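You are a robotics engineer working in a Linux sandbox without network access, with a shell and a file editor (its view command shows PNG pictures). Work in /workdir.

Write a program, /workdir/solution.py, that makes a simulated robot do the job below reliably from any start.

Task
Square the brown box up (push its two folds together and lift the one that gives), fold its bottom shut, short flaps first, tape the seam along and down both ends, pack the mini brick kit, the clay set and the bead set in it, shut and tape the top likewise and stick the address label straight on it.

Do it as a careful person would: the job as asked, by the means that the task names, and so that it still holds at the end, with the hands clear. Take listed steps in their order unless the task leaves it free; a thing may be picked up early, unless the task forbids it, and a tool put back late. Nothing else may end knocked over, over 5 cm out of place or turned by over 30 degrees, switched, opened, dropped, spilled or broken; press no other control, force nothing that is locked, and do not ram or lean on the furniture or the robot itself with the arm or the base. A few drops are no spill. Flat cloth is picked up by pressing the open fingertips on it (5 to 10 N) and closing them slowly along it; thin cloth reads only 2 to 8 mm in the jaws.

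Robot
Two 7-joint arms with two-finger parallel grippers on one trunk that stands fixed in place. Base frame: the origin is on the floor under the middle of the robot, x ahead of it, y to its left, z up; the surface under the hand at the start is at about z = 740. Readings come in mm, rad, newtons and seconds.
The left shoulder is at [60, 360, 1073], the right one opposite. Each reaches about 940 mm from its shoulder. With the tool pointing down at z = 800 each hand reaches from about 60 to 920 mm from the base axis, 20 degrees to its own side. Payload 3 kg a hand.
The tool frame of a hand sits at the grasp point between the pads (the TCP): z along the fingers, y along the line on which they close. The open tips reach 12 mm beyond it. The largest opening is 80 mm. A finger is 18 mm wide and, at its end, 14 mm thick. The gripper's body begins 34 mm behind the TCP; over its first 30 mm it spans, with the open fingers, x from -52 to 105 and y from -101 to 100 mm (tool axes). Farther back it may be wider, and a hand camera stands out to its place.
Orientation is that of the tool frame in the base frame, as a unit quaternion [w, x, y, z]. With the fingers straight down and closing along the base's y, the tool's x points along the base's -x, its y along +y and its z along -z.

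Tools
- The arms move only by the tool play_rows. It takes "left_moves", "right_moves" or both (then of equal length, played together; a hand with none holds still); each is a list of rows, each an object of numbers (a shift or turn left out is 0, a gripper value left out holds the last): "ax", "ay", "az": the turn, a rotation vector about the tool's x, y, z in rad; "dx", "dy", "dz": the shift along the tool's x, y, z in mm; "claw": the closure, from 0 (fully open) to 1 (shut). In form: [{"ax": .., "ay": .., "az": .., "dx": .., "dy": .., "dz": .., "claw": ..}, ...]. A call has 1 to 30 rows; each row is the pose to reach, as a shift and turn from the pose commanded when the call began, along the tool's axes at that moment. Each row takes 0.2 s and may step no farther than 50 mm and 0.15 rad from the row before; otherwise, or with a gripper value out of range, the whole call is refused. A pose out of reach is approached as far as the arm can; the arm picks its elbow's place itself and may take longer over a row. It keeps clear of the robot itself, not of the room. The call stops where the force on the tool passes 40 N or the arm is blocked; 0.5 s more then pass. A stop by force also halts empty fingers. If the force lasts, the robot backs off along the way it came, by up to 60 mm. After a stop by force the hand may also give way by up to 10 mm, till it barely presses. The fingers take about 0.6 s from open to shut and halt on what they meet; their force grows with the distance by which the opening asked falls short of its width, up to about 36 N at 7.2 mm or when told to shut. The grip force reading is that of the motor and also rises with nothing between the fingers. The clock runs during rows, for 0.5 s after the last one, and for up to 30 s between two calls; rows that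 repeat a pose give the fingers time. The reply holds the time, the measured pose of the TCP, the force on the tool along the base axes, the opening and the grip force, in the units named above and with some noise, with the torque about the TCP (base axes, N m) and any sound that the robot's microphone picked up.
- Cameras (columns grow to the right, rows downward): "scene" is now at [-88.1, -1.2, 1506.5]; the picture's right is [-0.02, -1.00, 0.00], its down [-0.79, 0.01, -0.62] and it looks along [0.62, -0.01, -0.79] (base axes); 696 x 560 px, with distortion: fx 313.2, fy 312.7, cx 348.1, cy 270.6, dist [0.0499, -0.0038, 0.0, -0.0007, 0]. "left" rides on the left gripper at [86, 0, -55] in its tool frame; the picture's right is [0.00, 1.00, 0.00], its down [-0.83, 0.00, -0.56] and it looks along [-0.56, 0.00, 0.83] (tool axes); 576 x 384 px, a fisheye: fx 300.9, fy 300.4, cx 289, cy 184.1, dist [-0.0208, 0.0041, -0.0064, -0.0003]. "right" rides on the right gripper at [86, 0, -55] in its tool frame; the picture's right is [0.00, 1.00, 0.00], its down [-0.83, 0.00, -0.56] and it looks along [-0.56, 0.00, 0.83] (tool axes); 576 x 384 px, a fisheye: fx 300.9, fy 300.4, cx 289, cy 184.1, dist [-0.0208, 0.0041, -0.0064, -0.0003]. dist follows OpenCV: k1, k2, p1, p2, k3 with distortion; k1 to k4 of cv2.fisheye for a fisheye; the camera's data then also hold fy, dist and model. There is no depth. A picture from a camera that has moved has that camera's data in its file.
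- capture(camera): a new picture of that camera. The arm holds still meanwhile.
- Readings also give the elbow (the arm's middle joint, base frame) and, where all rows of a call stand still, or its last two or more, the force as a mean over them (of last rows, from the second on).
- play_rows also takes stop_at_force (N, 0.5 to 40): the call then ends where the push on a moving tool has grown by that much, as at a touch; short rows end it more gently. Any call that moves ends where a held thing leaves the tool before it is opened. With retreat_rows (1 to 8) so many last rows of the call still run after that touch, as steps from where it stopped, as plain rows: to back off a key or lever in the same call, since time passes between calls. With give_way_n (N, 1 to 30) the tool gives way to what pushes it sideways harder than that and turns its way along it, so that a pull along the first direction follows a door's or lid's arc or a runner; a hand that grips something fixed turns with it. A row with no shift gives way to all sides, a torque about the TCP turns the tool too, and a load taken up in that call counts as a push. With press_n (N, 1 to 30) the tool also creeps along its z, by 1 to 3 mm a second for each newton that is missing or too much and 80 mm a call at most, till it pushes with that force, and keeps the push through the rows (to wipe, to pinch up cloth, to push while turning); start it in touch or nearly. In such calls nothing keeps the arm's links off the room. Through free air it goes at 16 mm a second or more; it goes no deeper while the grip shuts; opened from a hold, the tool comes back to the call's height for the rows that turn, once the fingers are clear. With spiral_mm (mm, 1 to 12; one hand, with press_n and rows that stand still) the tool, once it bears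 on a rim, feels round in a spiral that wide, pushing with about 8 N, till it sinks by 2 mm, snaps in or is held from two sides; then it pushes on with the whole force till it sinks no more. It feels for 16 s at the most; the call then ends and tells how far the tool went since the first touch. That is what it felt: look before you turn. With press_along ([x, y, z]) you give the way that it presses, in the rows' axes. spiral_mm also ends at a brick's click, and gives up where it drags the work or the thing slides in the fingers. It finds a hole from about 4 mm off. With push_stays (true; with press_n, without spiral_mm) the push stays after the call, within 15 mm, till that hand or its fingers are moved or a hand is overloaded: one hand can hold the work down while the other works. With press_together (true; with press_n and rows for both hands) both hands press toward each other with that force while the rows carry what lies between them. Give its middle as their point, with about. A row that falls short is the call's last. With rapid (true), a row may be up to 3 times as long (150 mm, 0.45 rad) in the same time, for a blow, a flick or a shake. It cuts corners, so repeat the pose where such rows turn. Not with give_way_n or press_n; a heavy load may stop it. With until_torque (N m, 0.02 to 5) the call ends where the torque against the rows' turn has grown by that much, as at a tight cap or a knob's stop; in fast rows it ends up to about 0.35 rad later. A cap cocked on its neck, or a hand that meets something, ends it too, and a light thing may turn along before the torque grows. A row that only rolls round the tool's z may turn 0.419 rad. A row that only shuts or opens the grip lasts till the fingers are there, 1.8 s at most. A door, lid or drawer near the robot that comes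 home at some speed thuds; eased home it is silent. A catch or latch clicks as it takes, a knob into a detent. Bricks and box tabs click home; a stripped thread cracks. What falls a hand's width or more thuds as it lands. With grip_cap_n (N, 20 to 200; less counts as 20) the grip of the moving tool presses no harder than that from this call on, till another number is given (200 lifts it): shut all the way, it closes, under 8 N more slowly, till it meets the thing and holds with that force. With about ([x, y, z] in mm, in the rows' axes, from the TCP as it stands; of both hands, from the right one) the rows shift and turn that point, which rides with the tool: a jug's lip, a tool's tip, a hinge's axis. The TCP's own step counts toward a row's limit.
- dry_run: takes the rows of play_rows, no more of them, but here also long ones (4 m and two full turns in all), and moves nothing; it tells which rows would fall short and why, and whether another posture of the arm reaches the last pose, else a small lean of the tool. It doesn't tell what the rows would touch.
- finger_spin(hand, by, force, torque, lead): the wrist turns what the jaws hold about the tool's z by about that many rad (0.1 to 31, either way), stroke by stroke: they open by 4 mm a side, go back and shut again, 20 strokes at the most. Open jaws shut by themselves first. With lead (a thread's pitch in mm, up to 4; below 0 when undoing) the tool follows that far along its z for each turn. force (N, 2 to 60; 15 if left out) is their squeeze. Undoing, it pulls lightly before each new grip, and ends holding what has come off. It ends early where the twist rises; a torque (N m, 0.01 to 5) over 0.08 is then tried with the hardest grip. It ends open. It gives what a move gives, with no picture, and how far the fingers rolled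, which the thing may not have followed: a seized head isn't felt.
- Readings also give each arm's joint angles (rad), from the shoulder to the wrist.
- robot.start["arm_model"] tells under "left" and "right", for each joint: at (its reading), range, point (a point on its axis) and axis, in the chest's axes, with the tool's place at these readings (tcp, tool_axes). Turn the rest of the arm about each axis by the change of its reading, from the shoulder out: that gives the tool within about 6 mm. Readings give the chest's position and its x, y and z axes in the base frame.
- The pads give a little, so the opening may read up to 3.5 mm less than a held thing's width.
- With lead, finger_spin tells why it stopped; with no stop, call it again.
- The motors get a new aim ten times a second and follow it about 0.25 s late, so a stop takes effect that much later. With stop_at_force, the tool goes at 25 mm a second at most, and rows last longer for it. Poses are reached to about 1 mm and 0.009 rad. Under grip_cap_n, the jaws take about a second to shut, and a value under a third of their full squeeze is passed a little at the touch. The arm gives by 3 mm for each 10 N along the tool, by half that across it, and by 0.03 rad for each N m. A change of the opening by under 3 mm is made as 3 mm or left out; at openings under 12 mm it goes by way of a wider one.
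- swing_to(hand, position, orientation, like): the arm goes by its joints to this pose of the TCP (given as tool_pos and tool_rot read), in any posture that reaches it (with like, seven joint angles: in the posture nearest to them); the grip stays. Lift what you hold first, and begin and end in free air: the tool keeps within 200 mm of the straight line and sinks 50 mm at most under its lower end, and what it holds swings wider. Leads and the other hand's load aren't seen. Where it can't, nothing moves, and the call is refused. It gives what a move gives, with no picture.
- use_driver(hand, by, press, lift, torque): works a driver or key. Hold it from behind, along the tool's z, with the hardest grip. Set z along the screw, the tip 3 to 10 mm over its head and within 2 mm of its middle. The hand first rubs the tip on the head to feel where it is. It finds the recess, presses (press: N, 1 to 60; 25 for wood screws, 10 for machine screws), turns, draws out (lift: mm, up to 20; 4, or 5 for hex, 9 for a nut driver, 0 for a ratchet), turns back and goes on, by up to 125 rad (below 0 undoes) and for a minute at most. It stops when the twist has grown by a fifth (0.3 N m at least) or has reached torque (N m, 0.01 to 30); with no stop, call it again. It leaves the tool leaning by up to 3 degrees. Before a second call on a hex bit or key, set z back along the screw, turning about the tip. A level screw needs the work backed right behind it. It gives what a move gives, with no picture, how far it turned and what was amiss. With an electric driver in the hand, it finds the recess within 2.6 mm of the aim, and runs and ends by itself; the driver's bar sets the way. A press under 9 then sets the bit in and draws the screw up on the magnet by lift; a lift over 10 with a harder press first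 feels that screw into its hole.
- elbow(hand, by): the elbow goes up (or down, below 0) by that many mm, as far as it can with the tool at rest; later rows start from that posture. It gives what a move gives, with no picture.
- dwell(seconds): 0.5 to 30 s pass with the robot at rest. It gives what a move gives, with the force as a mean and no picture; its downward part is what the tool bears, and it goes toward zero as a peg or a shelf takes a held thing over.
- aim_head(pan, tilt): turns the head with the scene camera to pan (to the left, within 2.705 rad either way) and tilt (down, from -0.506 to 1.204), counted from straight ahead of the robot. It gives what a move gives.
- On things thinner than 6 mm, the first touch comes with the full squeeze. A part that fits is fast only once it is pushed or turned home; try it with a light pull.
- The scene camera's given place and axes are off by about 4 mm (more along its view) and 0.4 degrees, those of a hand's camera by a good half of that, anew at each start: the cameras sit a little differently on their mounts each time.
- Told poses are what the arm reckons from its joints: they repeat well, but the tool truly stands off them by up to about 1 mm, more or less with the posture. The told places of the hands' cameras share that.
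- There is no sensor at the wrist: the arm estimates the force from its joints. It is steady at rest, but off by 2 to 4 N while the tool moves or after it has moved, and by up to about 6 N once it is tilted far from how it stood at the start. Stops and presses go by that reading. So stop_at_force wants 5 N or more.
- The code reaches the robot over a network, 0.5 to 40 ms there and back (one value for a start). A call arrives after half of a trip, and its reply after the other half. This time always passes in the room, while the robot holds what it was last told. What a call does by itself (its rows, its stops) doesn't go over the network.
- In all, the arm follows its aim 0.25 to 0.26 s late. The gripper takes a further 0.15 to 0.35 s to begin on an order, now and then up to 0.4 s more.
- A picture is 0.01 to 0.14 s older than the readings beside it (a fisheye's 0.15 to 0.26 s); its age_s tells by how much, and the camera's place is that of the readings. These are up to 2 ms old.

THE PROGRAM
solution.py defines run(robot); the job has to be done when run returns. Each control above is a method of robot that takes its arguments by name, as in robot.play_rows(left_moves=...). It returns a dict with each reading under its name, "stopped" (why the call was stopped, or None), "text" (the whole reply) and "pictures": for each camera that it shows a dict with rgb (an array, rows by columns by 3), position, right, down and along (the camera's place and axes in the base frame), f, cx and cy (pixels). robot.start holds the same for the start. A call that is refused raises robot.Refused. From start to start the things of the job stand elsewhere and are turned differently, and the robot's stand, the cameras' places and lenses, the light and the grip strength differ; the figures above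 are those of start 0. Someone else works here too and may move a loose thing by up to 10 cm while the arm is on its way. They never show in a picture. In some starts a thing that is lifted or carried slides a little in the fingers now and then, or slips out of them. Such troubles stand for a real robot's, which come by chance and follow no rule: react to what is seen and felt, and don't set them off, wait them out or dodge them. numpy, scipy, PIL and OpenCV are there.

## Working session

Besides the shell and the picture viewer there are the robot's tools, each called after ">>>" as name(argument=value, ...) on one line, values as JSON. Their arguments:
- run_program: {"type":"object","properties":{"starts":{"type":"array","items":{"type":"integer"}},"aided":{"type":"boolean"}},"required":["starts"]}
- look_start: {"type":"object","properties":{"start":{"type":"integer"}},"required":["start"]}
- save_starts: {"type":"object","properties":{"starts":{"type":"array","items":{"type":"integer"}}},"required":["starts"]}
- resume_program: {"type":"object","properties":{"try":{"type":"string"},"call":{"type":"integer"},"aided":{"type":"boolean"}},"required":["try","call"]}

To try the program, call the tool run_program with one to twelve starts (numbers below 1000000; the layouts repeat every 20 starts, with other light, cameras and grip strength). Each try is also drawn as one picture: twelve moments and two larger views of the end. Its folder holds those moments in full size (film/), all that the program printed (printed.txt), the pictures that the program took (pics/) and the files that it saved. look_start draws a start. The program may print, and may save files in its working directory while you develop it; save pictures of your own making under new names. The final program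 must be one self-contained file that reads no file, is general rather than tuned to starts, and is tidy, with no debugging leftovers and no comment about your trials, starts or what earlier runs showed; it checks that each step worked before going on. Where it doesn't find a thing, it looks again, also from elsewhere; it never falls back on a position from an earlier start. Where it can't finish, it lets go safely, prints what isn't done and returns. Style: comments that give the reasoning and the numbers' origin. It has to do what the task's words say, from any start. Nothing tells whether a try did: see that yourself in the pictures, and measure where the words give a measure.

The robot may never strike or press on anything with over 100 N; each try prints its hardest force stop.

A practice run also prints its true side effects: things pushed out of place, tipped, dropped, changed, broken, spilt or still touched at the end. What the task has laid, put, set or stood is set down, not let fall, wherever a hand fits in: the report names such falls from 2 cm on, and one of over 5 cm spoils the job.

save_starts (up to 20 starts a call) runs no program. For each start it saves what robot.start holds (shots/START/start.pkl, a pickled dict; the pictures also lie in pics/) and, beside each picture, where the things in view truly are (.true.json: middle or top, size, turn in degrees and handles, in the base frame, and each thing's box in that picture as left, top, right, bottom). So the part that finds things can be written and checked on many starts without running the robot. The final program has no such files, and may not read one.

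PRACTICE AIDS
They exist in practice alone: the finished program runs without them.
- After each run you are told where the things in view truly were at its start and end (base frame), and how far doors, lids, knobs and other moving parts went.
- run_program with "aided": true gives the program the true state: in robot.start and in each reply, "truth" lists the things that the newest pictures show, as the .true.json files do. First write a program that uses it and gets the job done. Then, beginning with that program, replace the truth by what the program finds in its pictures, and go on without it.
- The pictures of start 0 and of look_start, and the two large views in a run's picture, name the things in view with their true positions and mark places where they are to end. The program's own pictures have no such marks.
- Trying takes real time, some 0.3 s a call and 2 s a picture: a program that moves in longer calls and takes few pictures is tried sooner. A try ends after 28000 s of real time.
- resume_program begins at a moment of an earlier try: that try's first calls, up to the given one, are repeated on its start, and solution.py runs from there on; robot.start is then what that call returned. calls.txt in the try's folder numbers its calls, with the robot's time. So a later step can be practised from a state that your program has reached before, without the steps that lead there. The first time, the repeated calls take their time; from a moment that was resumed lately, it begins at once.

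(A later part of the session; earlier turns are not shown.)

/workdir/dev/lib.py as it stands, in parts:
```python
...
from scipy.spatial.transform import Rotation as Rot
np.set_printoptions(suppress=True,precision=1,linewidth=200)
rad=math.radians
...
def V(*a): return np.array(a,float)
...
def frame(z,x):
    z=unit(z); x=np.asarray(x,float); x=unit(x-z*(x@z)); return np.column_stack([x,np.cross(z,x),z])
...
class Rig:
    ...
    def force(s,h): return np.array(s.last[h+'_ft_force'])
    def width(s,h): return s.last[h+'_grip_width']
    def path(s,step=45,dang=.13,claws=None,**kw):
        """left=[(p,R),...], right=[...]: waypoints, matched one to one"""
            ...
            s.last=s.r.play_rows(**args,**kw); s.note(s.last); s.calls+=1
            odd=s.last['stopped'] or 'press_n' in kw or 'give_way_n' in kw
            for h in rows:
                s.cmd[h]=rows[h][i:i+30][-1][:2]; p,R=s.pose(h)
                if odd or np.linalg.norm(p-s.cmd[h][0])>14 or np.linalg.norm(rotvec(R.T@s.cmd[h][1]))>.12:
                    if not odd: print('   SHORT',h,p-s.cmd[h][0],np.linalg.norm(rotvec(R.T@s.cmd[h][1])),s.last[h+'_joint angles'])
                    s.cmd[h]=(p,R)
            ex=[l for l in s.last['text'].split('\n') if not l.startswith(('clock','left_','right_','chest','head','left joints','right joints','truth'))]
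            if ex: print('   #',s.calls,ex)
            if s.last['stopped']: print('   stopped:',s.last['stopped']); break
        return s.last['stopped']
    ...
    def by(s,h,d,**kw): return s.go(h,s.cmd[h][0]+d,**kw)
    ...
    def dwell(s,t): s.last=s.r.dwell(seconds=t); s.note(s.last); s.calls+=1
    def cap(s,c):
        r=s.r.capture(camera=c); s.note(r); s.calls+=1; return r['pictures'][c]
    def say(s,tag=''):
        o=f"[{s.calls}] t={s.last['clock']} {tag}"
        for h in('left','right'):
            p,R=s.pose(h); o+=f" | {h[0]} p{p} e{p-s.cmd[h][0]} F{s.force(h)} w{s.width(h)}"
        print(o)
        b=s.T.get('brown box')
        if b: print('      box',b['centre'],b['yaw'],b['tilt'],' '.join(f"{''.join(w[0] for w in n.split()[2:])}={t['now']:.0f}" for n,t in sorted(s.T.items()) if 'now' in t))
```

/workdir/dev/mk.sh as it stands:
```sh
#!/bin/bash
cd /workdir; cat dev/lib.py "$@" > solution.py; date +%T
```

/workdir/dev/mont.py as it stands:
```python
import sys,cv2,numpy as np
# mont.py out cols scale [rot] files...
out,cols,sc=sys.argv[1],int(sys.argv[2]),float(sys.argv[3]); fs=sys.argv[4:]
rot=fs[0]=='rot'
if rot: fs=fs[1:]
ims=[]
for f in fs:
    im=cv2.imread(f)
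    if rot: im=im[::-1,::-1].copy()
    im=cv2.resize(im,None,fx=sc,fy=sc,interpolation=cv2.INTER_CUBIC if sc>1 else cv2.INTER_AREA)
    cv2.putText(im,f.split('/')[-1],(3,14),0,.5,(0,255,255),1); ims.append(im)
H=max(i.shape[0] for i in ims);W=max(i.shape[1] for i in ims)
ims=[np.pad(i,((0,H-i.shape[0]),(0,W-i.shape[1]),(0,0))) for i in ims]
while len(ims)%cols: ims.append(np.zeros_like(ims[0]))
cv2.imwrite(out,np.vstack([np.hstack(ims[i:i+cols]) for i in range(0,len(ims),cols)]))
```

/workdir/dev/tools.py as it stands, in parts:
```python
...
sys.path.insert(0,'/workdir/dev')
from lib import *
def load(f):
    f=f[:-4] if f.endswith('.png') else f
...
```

>>> run_program(starts=[7], aided=true)

```text
start 7: the program ran to its end; ended at 41 s after 29 calls; force stops 8, the hardest at 48 N; side effects: order label feed is still touched; picture: runs/006_start7/film.png
truly, at the start (base frame, mm): brown box middle [470.0, -155.0, 742.0], turned -90.0 degrees; mini brick kit middle [314.0, 197.0, 760.0], turned 87.0 degrees; brown box inside top [425.0, -155.0, 828.0], turned -90.0 degrees; clay set middle [426.0, 196.0, 760.0], turned -67.0 degrees; bead set middle [692.0, -53.0, 757.0], turned 8.0 degrees; address label middle [570.0, 120.0, 815.0], turned -90.0 degrees; label feeder middle [596.0, 120.0, 777.0], turned -90.0 degrees; brown box back top flap middle [564.0, -325.0, 752.0], turned to 0.0 degrees (shut 90.0, open 0.0); brown box front top flap middle [564.0, -155.0, 742.0], turned to 0.0 degrees (shut 90.0, open 0.0); brown box left top flap middle [560.0, -120.0, 749.0], turned to 0.0 degrees (shut 90.0, open 0.0); brown box back wall middle [470.0, -325.0, 752.0], turned to 178.0 degrees (shut 90.0, open 0.0); brown box left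 wall middle [470.0, -120.0, 749.0], turned to 2.0 degrees (shut 90.0, open 0.0); brown box back bottom flap middle [376.0, -325.0, 752.0], turned to 0.0 degrees (shut 90.0, open 0.0); brown box front bottom flap middle [376.0, -155.0, 742.0], turned to 0.0 degrees (shut 90.0, open 0.0); brown box left bottom flap middle [380.0, -120.0, 749.0], turned to 0.0 degrees (shut 90.0, open 0.0); box leaflet middle [869.0, -260.0, 873.0], turned -90.0 degrees
truly, at the end (base frame, mm): brown box middle [470.0, -155.0, 742.0], turned -90.0 degrees; mini brick kit middle [314.0, 197.0, 760.0], turned 87.0 degrees; brown box inside top [425.0, -155.0, 828.0], turned -90.0 degrees; clay set middle [426.0, 196.0, 760.0], turned -67.0 degrees; bead set middle [692.0, -53.0, 757.0], turned 8.0 degrees; brown box left wall middle [470.0, -120.0, 749.0], turned to 2.0 degrees (shut 90.0, open 0.0); brown box right wall middle [470.0, -360.0, 745.0], turned to 2.0 degrees (shut 90.0, open 0.0); brown box back wall middle [470.0, -325.0, 752.0], turned to 178.0 degrees (shut 90.0, open 0.0); brown box left bottom flap middle [380.0, -120.0, 749.0], turned to 0.0 degrees (shut 90.0, open 0.0); brown box left top flap middle [560.0, -120.0, 749.0], turned to 0.0 degrees (shut 90.0, open 0.0); brown box right top flap middle [560.0, -360.0, 745.0], turned to -0.0 degrees (shut 90.0, open 0.0); brown box right bottom flap middle [380.0, -360.0, 745.0], turned to -0.0 degrees (shut 90.0, open 0.0); brown box back top flap middle [564.0, -325.0, 752.0], turned to 0.0 degrees (shut 90.0, open 0.0); brown box back bottom flap middle [376.0, -325.0, 752.0], turned to 0.0 degrees (shut 90.0, open 0.0); brown box front bottom flap middle [376.0, -155.0, 742.0], turned to 0.0 degrees (shut 90.0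, open 0.0); brown box front top flap middle [564.0, -155.0, 742.0], turned to 0.0 degrees (shut 90.0, open 0.0)
truly, parts that move: brown box back top flap turns from 90 (shut) to 0 (open) degrees: 0 at the start, 0 to 0 on the way, 0 at the end; brown box front top flap turns from 90 (shut) to 0 (open) degrees: 0 at the start, 0 to 0 on the way, 0 at the end; brown box left top flap turns from 90 (shut) to 0 (open) degrees: 0 at the start, 0 to 0 on the way, 0 at the end; brown box back wall turns from 90 (shut) to 0 (open) degrees: 178 at the start, 178 to 178 on the way, 178 at the end; brown box left wall turns from 90 (shut) to 0 (open) degrees: 2 at the start, 2 to 2 on the way, 2 at the end; brown box back bottom flap turns from 90 (shut) to 0 (open) degrees: 0 at the start, 0 to 0 on the way, 0 at the end; brown box front bottom flap turns from 90 (shut) to 0 (open) degrees: 0 at the start, 0 to 0 on the way, 0 at the end; brown box left bottom flap turns from 90 (shut) to 0 (open) degrees: 0 at the start, 0 to 0 on the way, 0 at the end
 on the tool passed its limit at 40 N (the readings are from after the stop); the commanded pose is now the measured one
[13] t=19.4 th 20 | l p[469.2 -14.1 755. ] e[ 0.3  0.  -0.5] F[-0.9  0.7  1.6] w48.0 | r p[ 476.8 -456.5  772.5] e[0.  0.1 0.1] F[-1.2 -0.8  4. ] w48.0
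      box [470.0, -155.0, 742.0] -90.0 0 bbf=0 btf=0 bw=178 fbf=0 ftf=0 lbf=0 ltf=0 lw=2 rbf=-0 rw=2
   # 14 ['stops so far: 8, the hardest at 48 N']
[15] t=22.8 th 40 | l p[469.2 -14.1 755. ] e[ 0.3  0.  -0.5] F[-0.8  0.1  1.8] w48.0 | r p[ 470.5 -416.3  849.1] e[ 0.5 -0.4 -0.7] F[-1.2 -1.7 -1.7] w48.0
      box [470.0, -155.0, 742.0] -90.0 0 bbf=0 btf=0 bw=178 fbf=0 ftf=0 lbf=0 ltf=0 lw=2 rbf=-0 rw=2
   # 16 ['stops so far: 8, the hardest at 48 N']
[17] t=25.9 th 60 | l p[469.2 -14.1 755. ] e[ 0.3  0.  -0.5] F[-0.9  0.2  1.9] w48.0 | r p[ 470.4 -371.3  888.5] e[ 0.4 -1.1  0.3] F[-1.1 -0.7 -2.7] w48.0
      box [470.0, -155.0, 742.0] -90.0 0 bbf=0 btf=0 bw=178 fbf=0 ftf=0 lbf=0 ltf=0 lw=2 rbf=-0 rw=2
   # 18 ['stops so far: 8, the hardest at 48 N']
[19] t=29.0 th 75 | l p[469.2 -14.1 755. ] e[ 0.3  0.  -0.5] F[-0.9  0.1  1.9] w48.0 | r p[ 470.2 -332.8  904.8] e[ 0.2 -1.2  0.2] F[-0.9 -0.5 -1.2] w48.0
      box [470.0, -155.0, 742.0] -90.0 0 bbf=0 btf=0 bw=178 fbf=0 ftf=0 lbf=0 ltf=0 lw=2 rbf=-0 rw=2
   # 21 ['stops so far: 8, the hardest at 48 N']
[21] t=30.3 left up | l p[470.3 -18.1 772.2] e[0.3 0.1 0.1] F[ 0.5 -1.   2.4] w48.0 | r p[ 470.2 -332.5  904.8] e[ 0.2 -0.9  0.2] F[-1.1 -0.7 -1.7] w48.0
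      box [470.0, -155.0, 742.0] -90.0 0 bbf=0 btf=0 bw=178 fbf=0 ftf=0 lbf=0 ltf=0 lw=2 rbf=-0 rw=2
   # 22 ['stops so far: 8, the hardest at 48 N']
[23] t=33.4 th 90 | l p[470.1 -18.  771.9] e[ 0.1  0.2 -0.2] F[0.3 0.3 4.5] w48.0 | r p[ 469.5 -291.5  911.2] e[-0.5 -1.3  1.1] F[-1.  -2.2 -0.9] w48.0
      box [470.0, -155.0, 742.0] -90.0 0 bbf=0 btf=0 bw=178 fbf=0 ftf=0 lbf=0 ltf=0 lw=2 rbf=-0 rw=2
   # 25 ['stops so far: 8, the hardest at 48 N']
[26] t=37.1 back | l p[470.  -18.  771.9] e[ 0.   0.2 -0.2] F[0.  0.4 4.4] w48.0 | r p[ 469.9 -371.1  889.1] e[-0.1 -0.9  0.9] F[-1.5 -1.6 -0.8] w48.0
      box [470.0, -155.0, 742.0] -90.0 0 bbf=0 btf=0 bw=178 fbf=0 ftf=0 lbf=0 ltf=0 lw=2 rbf=-0 rw=2
   # 27 ['stops so far: 8, the hardest at 48 N']
[28] t=40.7 back | l p[470.  -18.  771.9] e[ 0.   0.2 -0.2] F[-0.1  0.4  4.6] w48.0 | r p[ 469.9 -432.9  824.8] e[-0.1  0.2 -0.4] F[-0.7 -1.7  0. ] w48.0
      box [470.0, -155.0, 742.0] -90.0 0 bbf=0 btf=0 bw=178 fbf=0 ftf=0 lbf=0 ltf=0 lw=2 rbf=-0 rw=2
```

```bash
cd /workdir; D=$(ls -d runs/* | tail -1); echo $D; cat $D/printed.txt | head -20; python3 dev/mont.py m.png 3 0.9 $(ls $D/pics/*.png | tail -n +4)
```

```text
runs/006_start7
   # 2 ['stops so far: 1, the hardest at 40 N', 'stopped in row 3 (right hand): the force on the tool passed its limit at 40 N (the readings are from after the stop); the commanded pose is now the measured one']
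   stopped: stopped in row 3 (right hand): the force on the tool passed its limit at 40 N (the readings are from after the stop); the commanded pose is now the measured one
   # 3 ['stops so far: 2, the hardest at 48 N', 'stopped in row 6 (right hand): the force on the tool passed its limit at 48 N (the readings are from after the stop); the commanded pose is now the measured one']
   stopped: stopped in row 6 (right hand): the force on the tool passed its limit at 48 N (the readings are from after the stop); the commanded pose is now the measured one
[3] t=6.1 down | l p[470.5  -8.7 764.4] e[0. 0. 0.] F[-0.1  0.1  1.8] w48.0 | r p[ 476.  -480.5  774. ] e[0. 0. 0.] F[-0.2 -1.6  1.3] w48.0
      box [470.0, -155.0, 742.0] -90.0 0 bbf=0 btf=0 bw=178 fbf=0 ftf=0 lbf=0 ltf=0 lw=2
   # 6 ['stops so far: 3, the hardest at 48 N', 'stopped in row 9 (right hand): the force on the tool passed its limit at 44 N (the readings are from after the stop); the commanded pose is now the measured one']
   stopped: stopped in row 9 (right hand): the force on the tool passed its limit at 44 N (the readings are from after the stop); the commanded pose is now the measured one
[6] t=8.3 near | l p[468.9 -14.1 755.5] e[0. 0. 0.] F[-0.4 -0.4  2.6] w48.0 | r p[ 476.7 -475.1  773.9] e[0. 0. 0.] F[-1.3 -0.2 -1.4] w48.0
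      box [470.0, -155.0, 742.0] -90.0 0 bbf=0 btf=0 bw=178 fbf=0 ftf=0 lbf=0 ltf=0 lw=2 rbf=-0 rw=2
   # 7 ['stops so far: 4, the hardest at 48 N', 'stopped in row 13 (right hand): the force on the tool passed its limit at 43 N (the readings are from after the stop); the commanded pose is now the measured one']
   stopped: stopped in row 13 (right hand): the force on the tool passed its limit at 43 N (the readings are from after the stop); the commanded pose is now the measured one
[7] t=11.3 u -289 | l p[469.5 -15.  754.9] e[ 0.6 -0.9 -0.6] F[ 1.2 -1.8  4.3] w48.0 | r p[ 477.  -469.6  771.3] e[0. 0. 0.] F[-1.7 -1.8 -0.4] w48.0
      box [470.0, -155.0, 742.0] -90.0 0 bbf=0 btf=0 bw=178 fbf=0 ftf=0 lbf=0 ltf=0 lw=2 rbf=-0 rw=2
   # 8 ['stops so far: 5, the hardest at 48 N', 'stopped in row 11 (right hand): the force on the tool passed its limit at 42 N (the readings are from after the stop); the commanded pose is now the measured one']
   stopped: stopped in row 11 (right hand): the force on the tool passed its limit at 42 N (the readings are from after the stop); the commanded pose is now the measured one
[8] t=13.9 u -286 | l p[469.8 -14.8 754.9] e[ 0.9 -0.7 -0.6] F[ 2.1 -1.1  2.9] w48.0 | r p[ 477.1 -462.   771.1] e[0. 0. 0.] F[-1.7 -2.6  0.5] w48.0
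      box [470.0, -155.0, 742.0] -90.0 0 bbf=0 btf=0 bw=178 fbf=0 ftf=0 lbf=0 ltf=0 lw=2 rbf=-0 rw=2
   # 9 ['stops so far: 6, the hardest at 48 N', 'stopped in row 7 (right hand): the force on the tool passed its limit at 40 N (the readings are from after the stop); the commanded pose is now the measured one']
   stopped: stopped in row 7 (right hand): the force on the tool passed its limit at 40 N (the readings are from after the stop); the commanded pose is now the measured one
```

View /workdir/m.png

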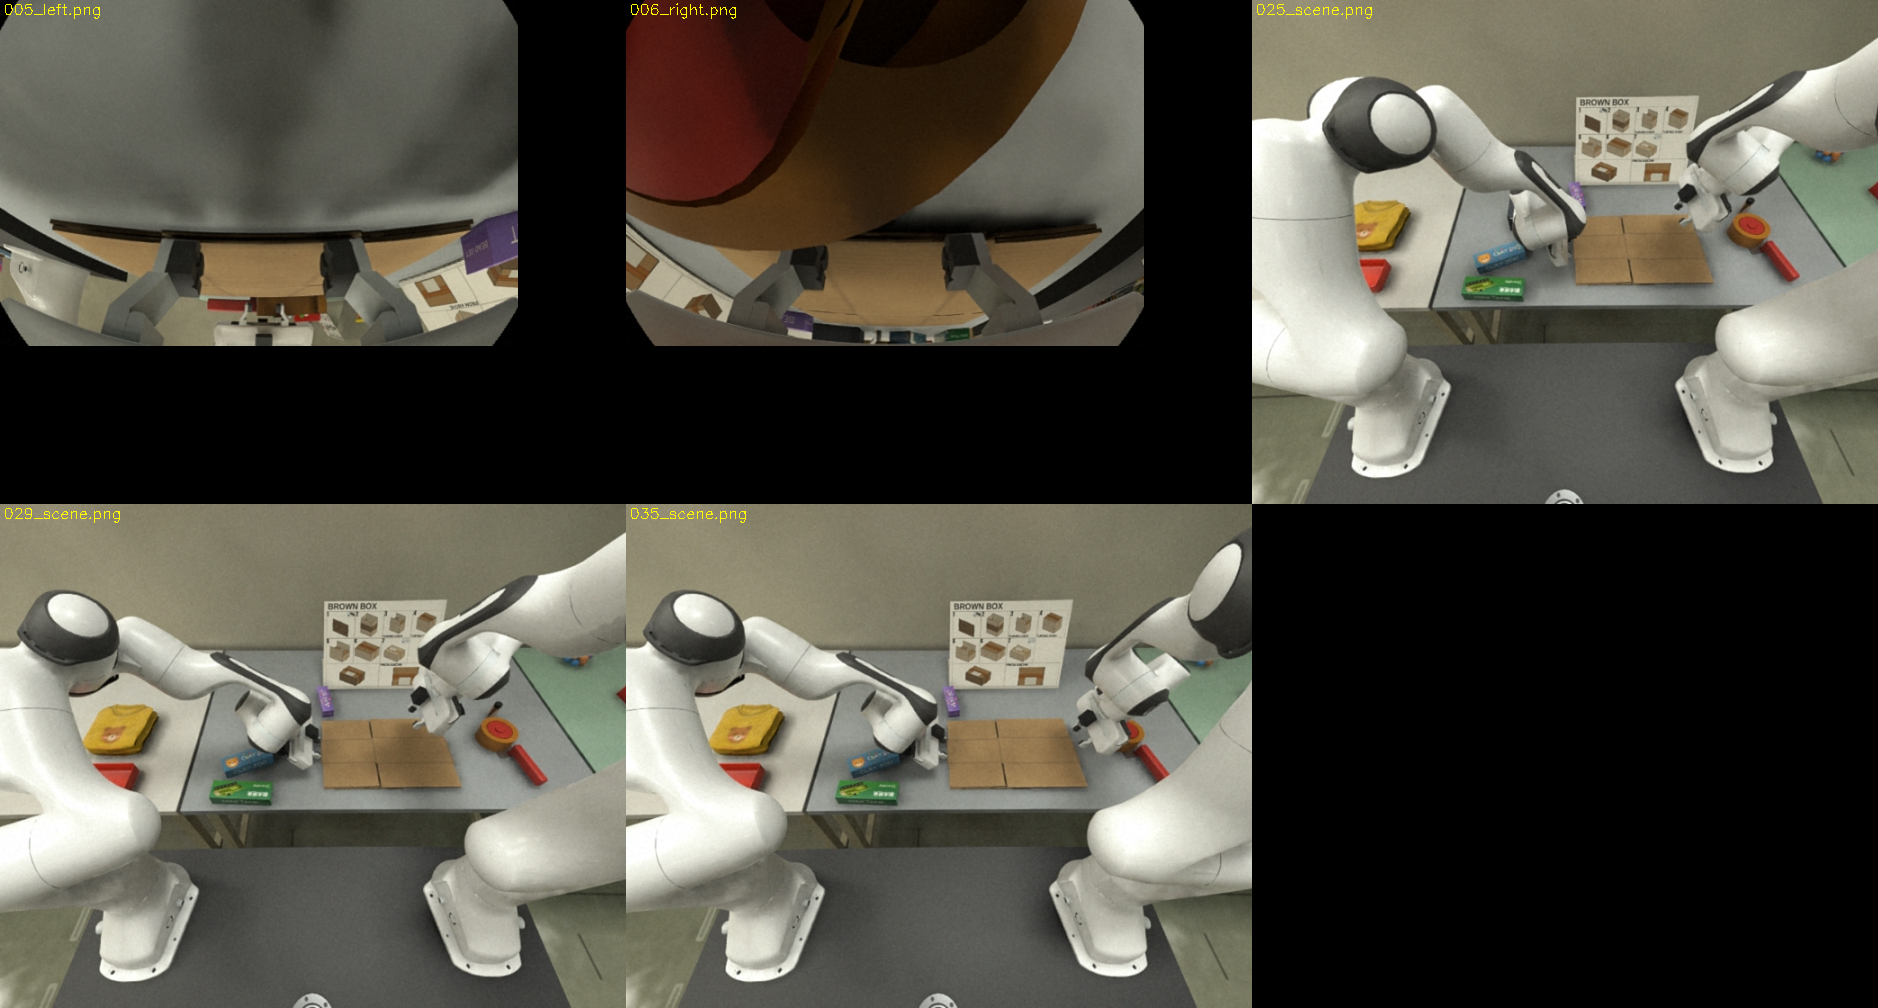

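```bash
cd /workdir; python3 - <<'EOF'
s=open('dev/lib.py').read()
s=s.replace("""            if ex: print('   #',s.calls,ex)
            if s.last['stopped']: print('   stopped:',s.last['stopped']); break""","""            ex=[l[:110] for l in ex if not l.startswith('stops so far')]
            if ex: print('   #',s.calls,ex)
            if s.last['stopped']: break""")
s=s.replace("""o+=f" | {h[0]} p{p} e{p-s.cmd[h][0]} F{s.force(h)} w{s.width(h)}\"""","""o+=f" | {h[0]} p{p.round().astype(int)} F{s.force(h)} w{s.width(h)}\"""")
s=s.replace("np.set_printoptions","""LOG=open('log.txt','w')
def print(*a):
    LOG.write(' '.join(str(x) for x in a)+'\\n'); LOG.flush()
np.set_printoptions""",1)
open('dev/lib.py','w').write(s)
s=open('dev/tools.py').read()
s=s.replace("from lib import *","from lib import *\nfrom builtins import print")
open('dev/tools.py','w').write(s)
EOF
cat > dev/show.sh <<'EOF'
#!/bin/bash
# show.sh [scale] [cols]: log and montage of the last run
cd /workdir; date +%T; D=$(ls -d runs/* | tail -1); echo $D; cat $D/log.txt $D/*/log.txt 2>/dev/null | cut -c1-230; tail -5 $D/printed.txt
F=$(ls $D/pics/*.png | grep -v /000_); [ -n "$F" ] && python3 dev/mont.py m.png ${2:-3} ${1:-0.8} $F
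EOF
chmod +x dev/show.sh
cat > dev/e3.py <<'EOF'
def run(robot):
    g=Rig(robot); O=V(470,-155,740); U=Y; Vv=X
    B=lambda u,v,w:O+u*U+v*Vv+w*Z
    def lean(d,t):  # fingers down, leaning t deg toward horizontal direction d, camera behind
        return frame(-Z*math.cos(rad(t))+d*math.sin(rad(t)),-d)
    edge=V(-9,0,12)
    at=lambda P,R,pt=edge:(P-R@pt,R)
    RL=lean(-U,0); RR=lean(U,0)
    g.path(left=[at(B(135,0,150),RL)+(.4,)],right=[at(B(-305,0,150),RR)+(.4,)])
    g.path(left=[at(B(135,0,20),RL),at(B(135,0,2),RL),at(B(124,0,2),RL)],right=[at(B(-305,0,20),RR),at(B(-305,0,2),RR),at(B(-294,0,2),RR)],step=12); g.say('near')
    for u in(-291,-289,-287):
        g.path(right=[at(B(u,0,2),RR)],step=2); g.say(f'u {u}')
    def arc(th,sq=3):
        r=170; F=B(-120-r*math.cos(rad(th))+sq,0,3+r*math.sin(rad(th)))
        return at(F-Z*min(12,6+th*.2),RR)
    for a,b in((3,10),(10,20),(20,40),(40,50)):
        g.path(right=[arc(t) for t in np.linspace(a,b,8)]); g.say(f'th {b}')
    g.cap('scene')
    RL2=lean(-U,35)
    g.path(left=[at(B(122,-15,30),RL2)],step=6); g.say('left up')
    for a,b in((50,70),(70,90)):
        g.path(right=[arc(t,-3) for t in np.linspace(a,b,8)]); g.say(f'th {b}')
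    g.cap('scene')
    g.path(right=[arc(t,-3) for t in np.linspace(90,60,8)]); g.dwell(1); g.say('back')
    g.path(right=[arc(t,-3) for t in np.linspace(60,30,8)]); g.dwell(1); g.say('back')
    g.cap('scene')
EOF
dev/mk.sh dev/e3.py
```

```text
18:46:47
```

>>> run_program(starts=[7], aided=true)

```text
start 7: the program ran to its end; ended at 30 s after 19 calls; force stops 0; side effects: none; picture: runs/007_start7/film.png
truly, at the start (base frame, mm): brown box middle [470.0, -155.0, 742.0], turned -90.0 degrees; mini brick kit middle [314.0, 197.0, 760.0], turned 87.0 degrees; brown box inside top [425.0, -155.0, 828.0], turned -90.0 degrees; clay set middle [426.0, 196.0, 760.0], turned -67.0 degrees; bead set middle [692.0, -53.0, 757.0], turned 8.0 degrees; address label middle [570.0, 120.0, 815.0], turned -90.0 degrees; label feeder middle [596.0, 120.0, 777.0], turned -90.0 degrees; brown box back top flap middle [564.0, -325.0, 752.0], turned to 0.0 degrees (shut 90.0, open 0.0); brown box front top flap middle [564.0, -155.0, 742.0], turned to 0.0 degrees (shut 90.0, open 0.0); brown box left top flap middle [560.0, -120.0, 749.0], turned to 0.0 degrees (shut 90.0, open 0.0); brown box back wall middle [470.0, -325.0, 752.0], turned to 178.0 degrees (shut 90.0, open 0.0); brown box left wall middle [470.0, -120.0, 749.0], turned to 2.0 degrees (shut 90.0, open 0.0); brown box back bottom flap middle [376.0, -325.0, 752.0], turned to 0.0 degrees (shut 90.0, open 0.0); brown box front bottom flap middle [376.0, -155.0, 742.0], turned to 0.0 degrees (shut 90.0, open 0.0); brown box left bottom flap middle [380.0, -120.0, 749.0], turned to 0.0 degrees (shut 90.0, open 0.0); box leaflet middle [869.0, -260.0, 873.0], turned -90.0 degrees
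truly, at the end (base frame, mm): brown box middle [470.0, -152.0, 742.0], turned -90.0 degrees; mini brick kit middle [314.0, 197.0, 760.0], turned 87.0 degrees; brown box inside top [425.0, -152.0, 828.0], turned -90.0 degrees; clay set middle [426.0, 196.0, 760.0], turned -67.0 degrees; bead set middle [692.0, -53.0, 757.0], turned 8.0 degrees; address label middle [570.0, 120.0, 815.0], turned -90.0 degrees; brown box left wall middle [470.0, -117.0, 749.0], turned to 2.0 degrees (shut 90.0, open 0.0); brown box right wall middle [470.0, -357.0, 745.0], turned to 2.0 degrees (shut 90.0, open 0.0); brown box left bottom flap middle [380.0, -117.0, 749.0], turned to 0.0 degrees (shut 90.0, open 0.0); brown box back wall middle [470.0, -322.0, 752.0], turned to 178.0 degrees (shut 90.0, open 0.0); brown box right top flap middle [560.0, -357.0, 745.0], turned to -0.0 degrees (shut 90.0, open 0.0); brown box right bottom flap middle [380.0, -357.0, 745.0], turned to -0.0 degrees (shut 90.0, open 0.0); brown box left top flap middle [560.0, -117.0, 749.0], turned to 0.0 degrees (shut 90.0, open 0.0); brown box front bottom flap middle [376.0, -152.0, 742.0], turned to 0.0 degrees (shut 90.0, open 0.0); brown box back top flap middle [564.0, -322.0, 752.0], turned to 0.0 degrees (shut 90.0, open 0.0); brown box back bottom flap middle [376.0, -322.0, 752.0], turned to 0.0 degrees (shut 90.0, open 0.0)
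truly, parts that move: brown box back top flap turns from 90 (shut) to 0 (open) degrees: 0 at the start, 0 to 0 on the way, 0 at the end; brown box front top flap turns from 90 (shut) to 0 (open) degrees: 0 at the start, 0 to 0 on the way, 0 at the end; brown box left top flap turns from 90 (shut) to 0 (open) degrees: 0 at the start, 0 to 0 on the way, 0 at the end; brown box back wall turns from 90 (shut) to 0 (open) degrees: 178 at the start, 178 to 178 on the way, 178 at the end; brown box left wall turns from 90 (shut) to 0 (open) degrees: 2 at the start, 2 to 2 on the way, 2 at the end; brown box back bottom flap turns from 90 (shut) to 0 (open) degrees: 0 at the start, 0 to 0 on the way, 0 at the end; brown box front bottom flap turns from 90 (shut) to 0 (open) degrees: 0 at the start, 0 to 0 on the way, 0 at the end; brown box left bottom flap turns from 90 (shut) to 0 (open) degrees: 0 at the start, 0 to 0 on the way, 0 at the end
```

```bash
cd /workdir; dev/show.sh
```

```text
18:48:12
runs/007_start7
[2] t=6.4 near | l p[470 -22 753] F[ 0.  -0.7 -0.4] w48.0 | r p[ 469 -458  754] F[-1.2 -1.3  0.7] w48.0
      box [470.0, -155.0, 742.0] -90.0 0 bbf=0 btf=0 bw=178 fbf=0 ftf=0 lbf=0 ltf=0 lw=2
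[3] t=7.3 u -291 | l p[470 -22 754] F[-0.2 -0.6 -0.4] w48.0 | r p[ 470 -456  754] F[-1.  -2.2  0.3] w48.0
      box [470.0, -155.0, 742.0] -90.0 0 bbf=0 btf=0 bw=178 fbf=0 ftf=0 lbf=0 ltf=0 lw=2
[4] t=8.1 u -289 | l p[470 -22 754] F[-0.1 -0.7 -0.5] w48.0 | r p[ 470 -453  754] F[-1.2 -2.4 -0.8] w48.0
      box [470.0, -155.0, 742.0] -90.0 0 bbf=0 btf=0 bw=178 fbf=0 ftf=0 lbf=0 ltf=0 lw=2
[5] t=8.8 u -287 | l p[470 -22 754] F[-0.1 -0.7 -0.4] w48.0 | r p[ 470 -451  754] F[ 0.1 -2.2  0. ] w48.0
      box [470.0, -153.0, 742.0] -90.0 0 bbf=0 btf=0 bw=178 fbf=0 ftf=0 lbf=0 ltf=0 lw=2
[6] t=10.9 th 10 | l p[470 -22 754] F[ 0.1 -1.  -0.4] w48.0 | r p[ 470 -448  776] F[-0.9 -2.  -0.9] w48.0
      box [470.0, -152.0, 742.0] -90.0 0 bbf=0 btf=0 bw=178 fbf=0 ftf=0 lbf=0 ltf=0 lw=2
[7] t=13.0 th 20 | l p[470 -22 754] F[ 0.1 -0.9 -0.3] w48.0 | r p[ 470 -441  803] F[-0.6 -0.6 -0.1] w48.0
      box [470.0, -152.0, 742.0] -90.0 0 bbf=0 btf=0 bw=178 fbf=0 ftf=0 lbf=0 ltf=0 lw=2
[8] t=15.1 th 40 | l p[470 -22 754] F[ 1.3 -1.2 -0.3] w48.0 | r p[ 470 -411  852] F[-2.3  0.1 -1.1] w48.0
      box [470.0, -152.0, 742.0] -90.0 0 bbf=0 btf=0 bw=178 fbf=0 ftf=0 lbf=0 ltf=0 lw=2
[9] t=17.2 th 50 | l p[470 -22 754] F[ 1.2 -1.  -0.2] w48.0 | r p[ 470 -391  873] F[-0.7 -1.3 -0.6] w48.0
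      box [470.0, -152.0, 742.0] -90.0 0 bbf=0 btf=0 bw=178 fbf=0 ftf=0 lbf=0 ltf=0 lw=2
[11] t=18.9 left up | l p[456 -19 774] F[0.8 0.3 2.4] w48.0 | r p[ 470 -390  873] F[-0.8  0.5 -0.7] w48.0
      box [470.0, -152.0, 742.0] -90.0 0 bbf=0 btf=0 bw=178 fbf=0 ftf=0 lbf=0 ltf=0 lw=2
[12] t=21.0 th 70 | l p[455 -19 774] F[-0.3  0.   2.2] w48.0 | r p[ 470 -345  903] F[-0.6 -1.7 -1.1] w48.0
      box [470.0, -152.0, 742.0] -90.0 0 bbf=0 btf=0 bw=178 fbf=0 ftf=0 lbf=0 ltf=0 lw=2
[13] t=23.1 th 90 | l p[455 -19 774] F[ 1.2 -0.2  2.4] w48.0 | r p[ 469 -287  914] F[-2.4 -2.3  0.1] w48.0
      box [470.0, -152.0, 742.0] -90.0 0 bbf=0 btf=0 bw=178 fbf=0 ftf=0 lbf=0 ltf=0 lw=2
[16] t=26.7 back | l p[455 -19 774] F[ 1.7 -0.4  2.4] w48.0 | r p[ 470 -372  890] F[-0.4  0.5 -0.3] w48.0
      box [470.0, -152.0, 742.0] -90.0 0 bbf=0 btf=0 bw=178 fbf=0 ftf=0 lbf=0 ltf=0 lw=2
[18] t=30.3 back | l p[455 -19 774] F[ 1.7 -0.4  2.4] w48.0 | r p[ 470 -435  828] F[0.3 0.2 0.1] w48.0
      box [470.0, -152.0, 742.0] -90.0 0 bbf=0 btf=0 bw=178 fbf=0 ftf=0 lbf=0 ltf=0 lw=2
```

View /workdir/m.png

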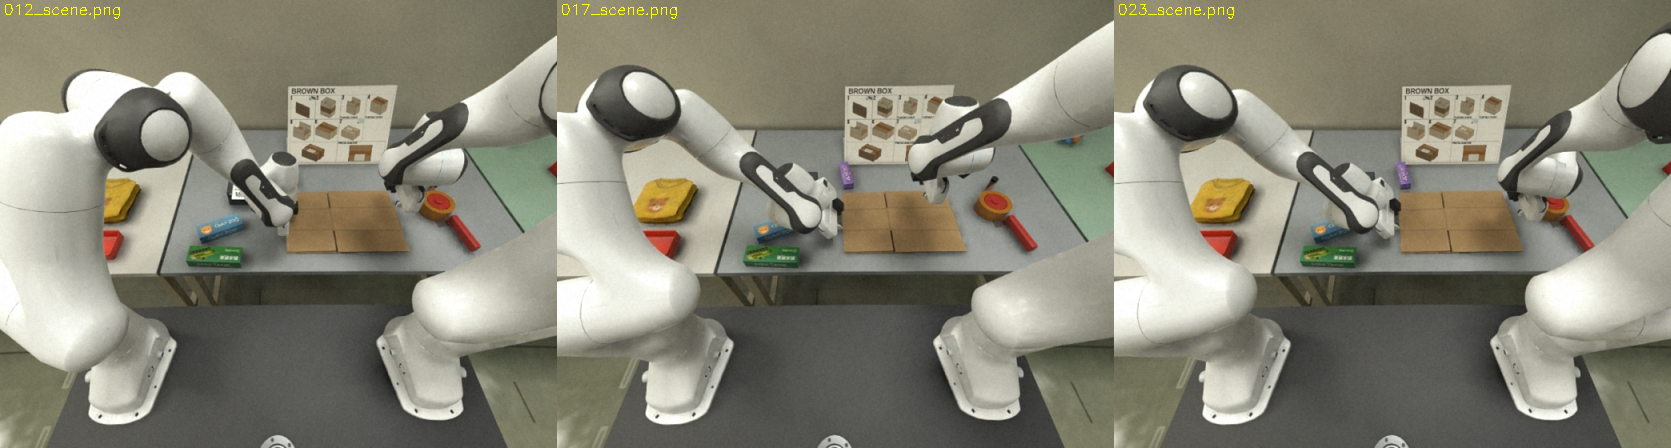

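```bash
cd /workdir; cat > dev/e3.py <<'EOF'
def run(robot):
    g=Rig(robot); O=V(470,-155,740); U=Y; Vv=X
    B=lambda u,v,w:O+u*U+v*Vv+w*Z
    def lean(d,t):  # fingers down, leaning t deg toward horizontal direction d, camera behind
        return frame(-Z*math.cos(rad(t))+d*math.sin(rad(t)),-d)
    edge=V(-9,0,12)
    at=lambda P,R,pt=edge:(P-R@pt,R)
    RL=lean(-U,0); RR=lean(U,0)
    g.path(left=[at(B(135,0,150),RL)+(.4,)],right=[at(B(-305,0,150),RR)+(.4,)])
    g.path(left=[at(B(135,0,20),RL),at(B(135,0,2),RL),at(B(120,0,2),RL)],right=[at(B(-305,0,20),RR),at(B(-305,0,2),RR),at(B(-290,0,2),RR)],step=12); g.say('near')
    for u in np.arange(-288,-270,1.5):
        g.path(right=[at(B(u,0,2),RR)],step=2); g.say(f'u {u}')
        if g.force('right')[1]<-10: break
    def arc(th,sq=u+290):
        r=170; F=B(-120-r*math.cos(rad(th))+sq,0,3+r*math.sin(rad(th)))
        return at(F-Z*min(12,7+th*.2),RR)
    for a,b in((2.5,5),(5,10),(10,20),(20,40),(40,50)):
        g.path(right=[arc(t) for t in np.linspace(a,b,6)]); g.say(f'th {b}')
        if b==20 and g.T['brown box left wall']['now']<5: return
    g.cap('scene')
    RL2=lean(-U,35)
    g.path(left=[at(B(122,-15,30),RL2)],step=6); g.say('left up')
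    for a,b in((50,70),(70,90)):
        g.path(right=[arc(t,0) for t in np.linspace(a,b,8)]); g.say(f'th {b}')
    g.cap('scene')
    g.path(right=[arc(t,0) for t in np.linspace(90,60,8)]); g.dwell(1); g.say('back')
    g.path(right=[arc(t,0) for t in np.linspace(60,30,8)]); g.dwell(1); g.say('back')
    g.cap('scene')
EOF
dev/mk.sh dev/e3.py
```

```text
18:48:32
```

>>> run_program(starts=[7], aided=true)

```text
start 7: the program ran to its end; ended at 15 s after 9 calls; force stops 0; side effects: order box is still touched; order box right is still touched; order box left is still touched; picture: runs/008_start7/film.png
truly, at the start (base frame, mm): brown box middle [470.0, -155.0, 742.0], turned -90.0 degrees; mini brick kit middle [314.0, 197.0, 760.0], turned 87.0 degrees; brown box inside top [425.0, -155.0, 828.0], turned -90.0 degrees; clay set middle [426.0, 196.0, 760.0], turned -67.0 degrees; bead set middle [692.0, -53.0, 757.0], turned 8.0 degrees; address label middle [570.0, 120.0, 815.0], turned -90.0 degrees; label feeder middle [596.0, 120.0, 777.0], turned -90.0 degrees; brown box back top flap middle [564.0, -325.0, 752.0], turned to 0.0 degrees (shut 90.0, open 0.0); brown box front top flap middle [564.0, -155.0, 742.0], turned to 0.0 degrees (shut 90.0, open 0.0); brown box left top flap middle [560.0, -120.0, 749.0], turned to 0.0 degrees (shut 90.0, open 0.0); brown box back wall middle [470.0, -325.0, 752.0], turned to 178.0 degrees (shut 90.0, open 0.0); brown box left wall middle [470.0, -120.0, 749.0], turned to 2.0 degrees (shut 90.0, open 0.0); brown box back bottom flap middle [376.0, -325.0, 752.0], turned to 0.0 degrees (shut 90.0, open 0.0); brown box front bottom flap middle [376.0, -155.0, 742.0], turned to 0.0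 degrees (shut 90.0, open 0.0); brown box left bottom flap middle [380.0, -120.0, 749.0], turned to 0.0 degrees (shut 90.0, open 0.0); box leaflet middle [869.0, -260.0, 873.0], turned -90.0 degrees
truly, at the end (base frame, mm): brown box middle [471.0, -148.0, 756.0], turned -90.0 degrees; mini brick kit middle [314.0, 197.0, 760.0], turned 87.0 degrees; brown box inside top [426.0, -137.0, 842.0], turned -90.0 degrees; clay set middle [426.0, 196.0, 760.0], turned -67.0 degrees; bead set middle [692.0, -53.0, 757.0], turned 8.0 degrees; address label middle [570.0, 120.0, 815.0], turned -90.0 degrees; brown box left wall middle [471.0, -112.0, 759.0], turned to 2.0 degrees (shut 90.0, open 0.0); brown box right wall middle [471.0, -351.0, 784.0], turned to 2.0 degrees (shut 90.0, open 0.0); brown box left bottom flap middle [381.0, -112.0, 759.0], turned to 0.0 degrees (shut 90.0, open 0.0); brown box left top flap middle [561.0, -112.0, 759.0], turned to 0.0 degrees (shut 90.0, open 0.0); brown box back wall middle [471.0, -315.0, 786.0], turned to 178.0 degrees (shut 90.0, open 0.0); brown box right top flap middle [561.0, -351.0, 783.0], turned to -0.0 degrees (shut 90.0, open 0.0); brown box right bottom flap middle [381.0, -351.0, 783.0], turned to -0.0 degrees (shut 90.0, open 0.0); red tape gun middle [479.0, -596.0, 769.0], turned 10.0 degrees; brown box front bottom flap middle [377.0, -148.0, 756.0], turned to 0.0 degrees (shut 90.0, open 0.0); brown box front top flap middle [565.0, -148.0, 756.0], turned to 0.0 degrees (shut 90.0, open 0.0)
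truly, parts that move: brown box back top flap turns from 90 (shut) to 0 (open) degrees: 0 at the start, 0 to 0 on the way, 0 at the end; brown box front top flap turns from 90 (shut) to 0 (open) degrees: 0 at the start, 0 to 0 on the way, 0 at the end; brown box left top flap turns from 90 (shut) to 0 (open) degrees: 0 at the start, 0 to 0 on the way, 0 at the end; brown box back wall turns from 90 (shut) to 0 (open) degrees: 178 at the start, 178 to 178 on the way, 178 at the end; brown box left wall turns from 90 (shut) to 0 (open) degrees: 2 at the start, 2 to 2 on the way, 2 at the end; brown box back bottom flap turns from 90 (shut) to 0 (open) degrees: 0 at the start, 0 to 0 on the way, 0 at the end; brown box front bottom flap turns from 90 (shut) to 0 (open) degrees: 0 at the start, 0 to 0 on the way, 0 at the end; brown box left bottom flap turns from 90 (shut) to 0 (open) degrees: 0 at the start, 0 to 0 on the way, 0 at the end
```

```bash
cd /workdir; dev/show.sh
```

```text
18:49:48
runs/008_start7
[2] t=6.6 near | l p[470 -26 753] F[-0.7  0.1  0.8] w48.0 | r p[ 470 -454  754] F[-0.2 -2.   0.9] w48.0
      box [470.0, -155.0, 742.0] -90.0 0 bbf=0 btf=0 bw=178 fbf=0 ftf=0 lbf=0 ltf=0 lw=2
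[3] t=7.3 u -288.0 | l p[470 -26 753] F[-0.8  1.1  0.7] w48.0 | r p[ 470 -453  754] F[-0.6 -3.9 -0.2] w48.0
      box [470.0, -154.0, 742.0] -90.0 0 bbf=0 btf=0 bw=178 fbf=0 ftf=0 lbf=0 ltf=0 lw=2
[4] t=8.1 u -286.5 | l p[470 -25 753] F[-1.6  3.2  1.5] w48.0 | r p[ 470 -452  754] F[-0.9 -6.3 -0.7] w48.0
      box [470.0, -153.0, 742.0] -90.0 0 bbf=0 btf=0 bw=178 fbf=0 ftf=0 lbf=0 ltf=0 lw=2
[5] t=8.8 u -285.0 | l p[470 -24 753] F[-1.3  5.5  1.7] w48.0 | r p[ 470 -451  754] F[-0.7 -7.4 -0.2] w48.0
      box [470.0, -153.0, 742.0] -90.0 0 bbf=0 btf=0 bw=178 fbf=0 ftf=0 lbf=0 ltf=0 lw=2
[6] t=9.5 u -283.5 | l p[470 -23 753] F[-1.   6.4  2.3] w48.0 | r p[ 470 -451  754] F[ -0.6 -10.3  -0.7] w48.0
      box [470.0, -152.0, 742.0] -90.0 0 bbf=0 btf=0 bw=178 fbf=0 ftf=0 lbf=0 ltf=0 lw=2
[7] t=11.2 th 5 | l p[470 -23 753] F[-1.1  7.3  2. ] w48.0 | r p[ 470 -450  762] F[-1.2 -9.2 -0.7] w48.0
      box [470.0, -151.0, 744.0] -90.0 1 bbf=0 btf=0 bw=178 fbf=0 ftf=0 lbf=0 ltf=0 lw=2
[8] t=12.9 th 10 | l p[470 -22 753] F[-1.   9.6  2.9] w48.0 | r p[ 471 -448  776] F[ 0.2 -9.6 -0.7] w48.0
      box [471.0, -151.0, 748.0] -90.0 3 bbf=0 btf=0 bw=178 fbf=0 ftf=0 lbf=0 ltf=0 lw=2
[9] t=14.6 th 20 | l p[471 -20 753] F[-1.6 13.8  4.8] w48.0 | r p[ 470 -443  803] F[ -1.9 -19.6   1.1] w48.0
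      box [471.0, -148.0, 756.0] -90.0 7 bbf=0 btf=0 bw=178 fbf=0 ftf=0 lbf=0 ltf=0 lw=2
```

View /workdir/m.png

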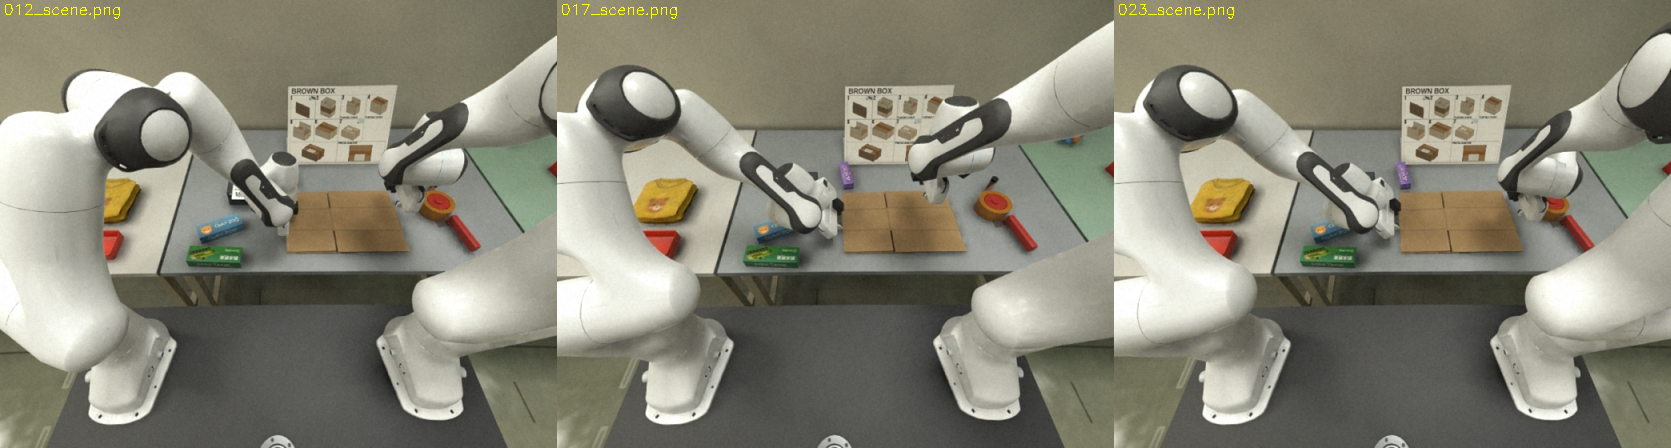

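```bash
cd /workdir; cat > dev/e4.py <<'EOF'
def run(robot):
    g=Rig(robot); g.say('start')
    for i in range(14):
        g.by('right',V(0,1.5,-.2)); g.say(); print(g.T['brown box left wall']['centre'],g.T['brown box back wall']['centre'])
        if g.force('right')[1]<-36 or g.last['stopped']: break
    g.cap('right'); g.cap('left')
EOF
dev/mk.sh dev/e4.py
```

```text
18:50:05
```

>>> resume_program(try="runs/008_start7", call=9, aided=true)

```text
start 7: the program ran to its end; ended at 22 s after 13 calls; force stops 0; side effects: order box right is still touched; order box left is still touched; picture: runs/009_start7/film.png
truly, at the start (base frame, mm): brown box middle [470.0, -155.0, 742.0], turned -90.0 degrees; mini brick kit middle [314.0, 197.0, 760.0], turned 87.0 degrees; brown box inside top [425.0, -155.0, 828.0], turned -90.0 degrees; clay set middle [426.0, 196.0, 760.0], turned -67.0 degrees; bead set middle [692.0, -53.0, 757.0], turned 8.0 degrees; address label middle [570.0, 120.0, 815.0], turned -90.0 degrees; label feeder middle [596.0, 120.0, 777.0], turned -90.0 degrees; brown box back top flap middle [564.0, -325.0, 752.0], turned to 0.0 degrees (shut 90.0, open 0.0); brown box front top flap middle [564.0, -155.0, 742.0], turned to 0.0 degrees (shut 90.0, open 0.0); brown box left top flap middle [560.0, -120.0, 749.0], turned to 0.0 degrees (shut 90.0, open 0.0); brown box back wall middle [470.0, -325.0, 752.0], turned to 178.0 degrees (shut 90.0, open 0.0); brown box left wall middle [470.0, -120.0, 749.0], turned to 2.0 degrees (shut 90.0, open 0.0); brown box back bottom flap middle [376.0, -325.0, 752.0], turned to 0.0 degrees (shut 90.0, open 0.0); brown box front bottom flap middle [376.0, -155.0, 742.0],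 turned to 0.0 degrees (shut 90.0, open 0.0); brown box left bottom flap middle [380.0, -120.0, 749.0], turned to 0.0 degrees (shut 90.0, open 0.0); box leaflet middle [869.0, -260.0, 873.0], turned -90.0 degrees
truly, at the end (base frame, mm): brown box middle [472.0, -143.0, 742.0], turned -90.0 degrees; mini brick kit middle [314.0, 197.0, 760.0], turned 87.0 degrees; brown box inside top [427.0, -143.0, 828.0], turned -90.0 degrees; clay set middle [426.0, 196.0, 760.0], turned -67.0 degrees; bead set middle [692.0, -53.0, 757.0], turned 8.0 degrees; address label middle [570.0, 120.0, 815.0], turned -90.0 degrees; brown box left wall middle [472.0, -103.0, 773.0], turned to 19.3 degrees (shut 90.0, open 0.0); brown box right wall middle [472.0, -344.0, 770.0], turned to 19.3 degrees (shut 90.0, open 0.0); brown box left bottom flap middle [382.0, -103.0, 773.0], turned to 0.0 degrees (shut 90.0, open 0.0); brown box left top flap middle [562.0, -103.0, 773.0], turned to 0.0 degrees (shut 90.0, open 0.0); brown box back wall middle [472.0, -304.0, 802.0], turned to 160.7 degrees (shut 90.0, open 0.0); brown box right top flap middle [562.0, -344.0, 770.0], turned to -0.0 degrees (shut 90.0, open 0.0); brown box right bottom flap middle [382.0, -344.0, 770.0], turned to -0.0 degrees (shut 90.0, open 0.0); brown box back top flap middle [566.0, -304.0, 802.0], turned to 0.0 degrees (shut 90.0, open 0.0); brown box front bottom flap middle [378.0, -143.0, 742.0], turned to 0.1 degrees (shut 90.0, open 0.0); brown box back bottom flap middle [378.0, -303.0, 802.0], turned to 0.0 degrees (shut 90.0, open 0.0)
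truly, parts that move: brown box back top flap turns from 90 (shut) to 0 (open) degrees: 0 at the start, 0 to 0 on the way, 0 at the end; brown box front top flap turns from 90 (shut) to 0 (open) degrees: 0 at the start, 0 to 0 on the way, 0 at the end; brown box left top flap turns from 90 (shut) to 0 (open) degrees: 0 at the start, 0 to 0 on the way, 0 at the end; brown box back wall turns from 90 (shut) to 0 (open) degrees: 178 at the start, 160.7 to 178 on the way, 160.7 at the end; brown box left wall turns from 90 (shut) to 0 (open) degrees: 2 at the start, 2 to 19.3 on the way, 19.3 at the end; brown box back bottom flap turns from 90 (shut) to 0 (open) degrees: 0 at the start, 0 to 0 on the way, 0 at the end; brown box front bottom flap turns from 90 (shut) to 0 (open) degrees: 0 at the start, 0 to 0.1 on the way, 0.1 at the end; brown box left bottom flap turns from 90 (shut) to 0 (open) degrees: 0 at the start, 0 to 0 on the way, 0 at the end
```

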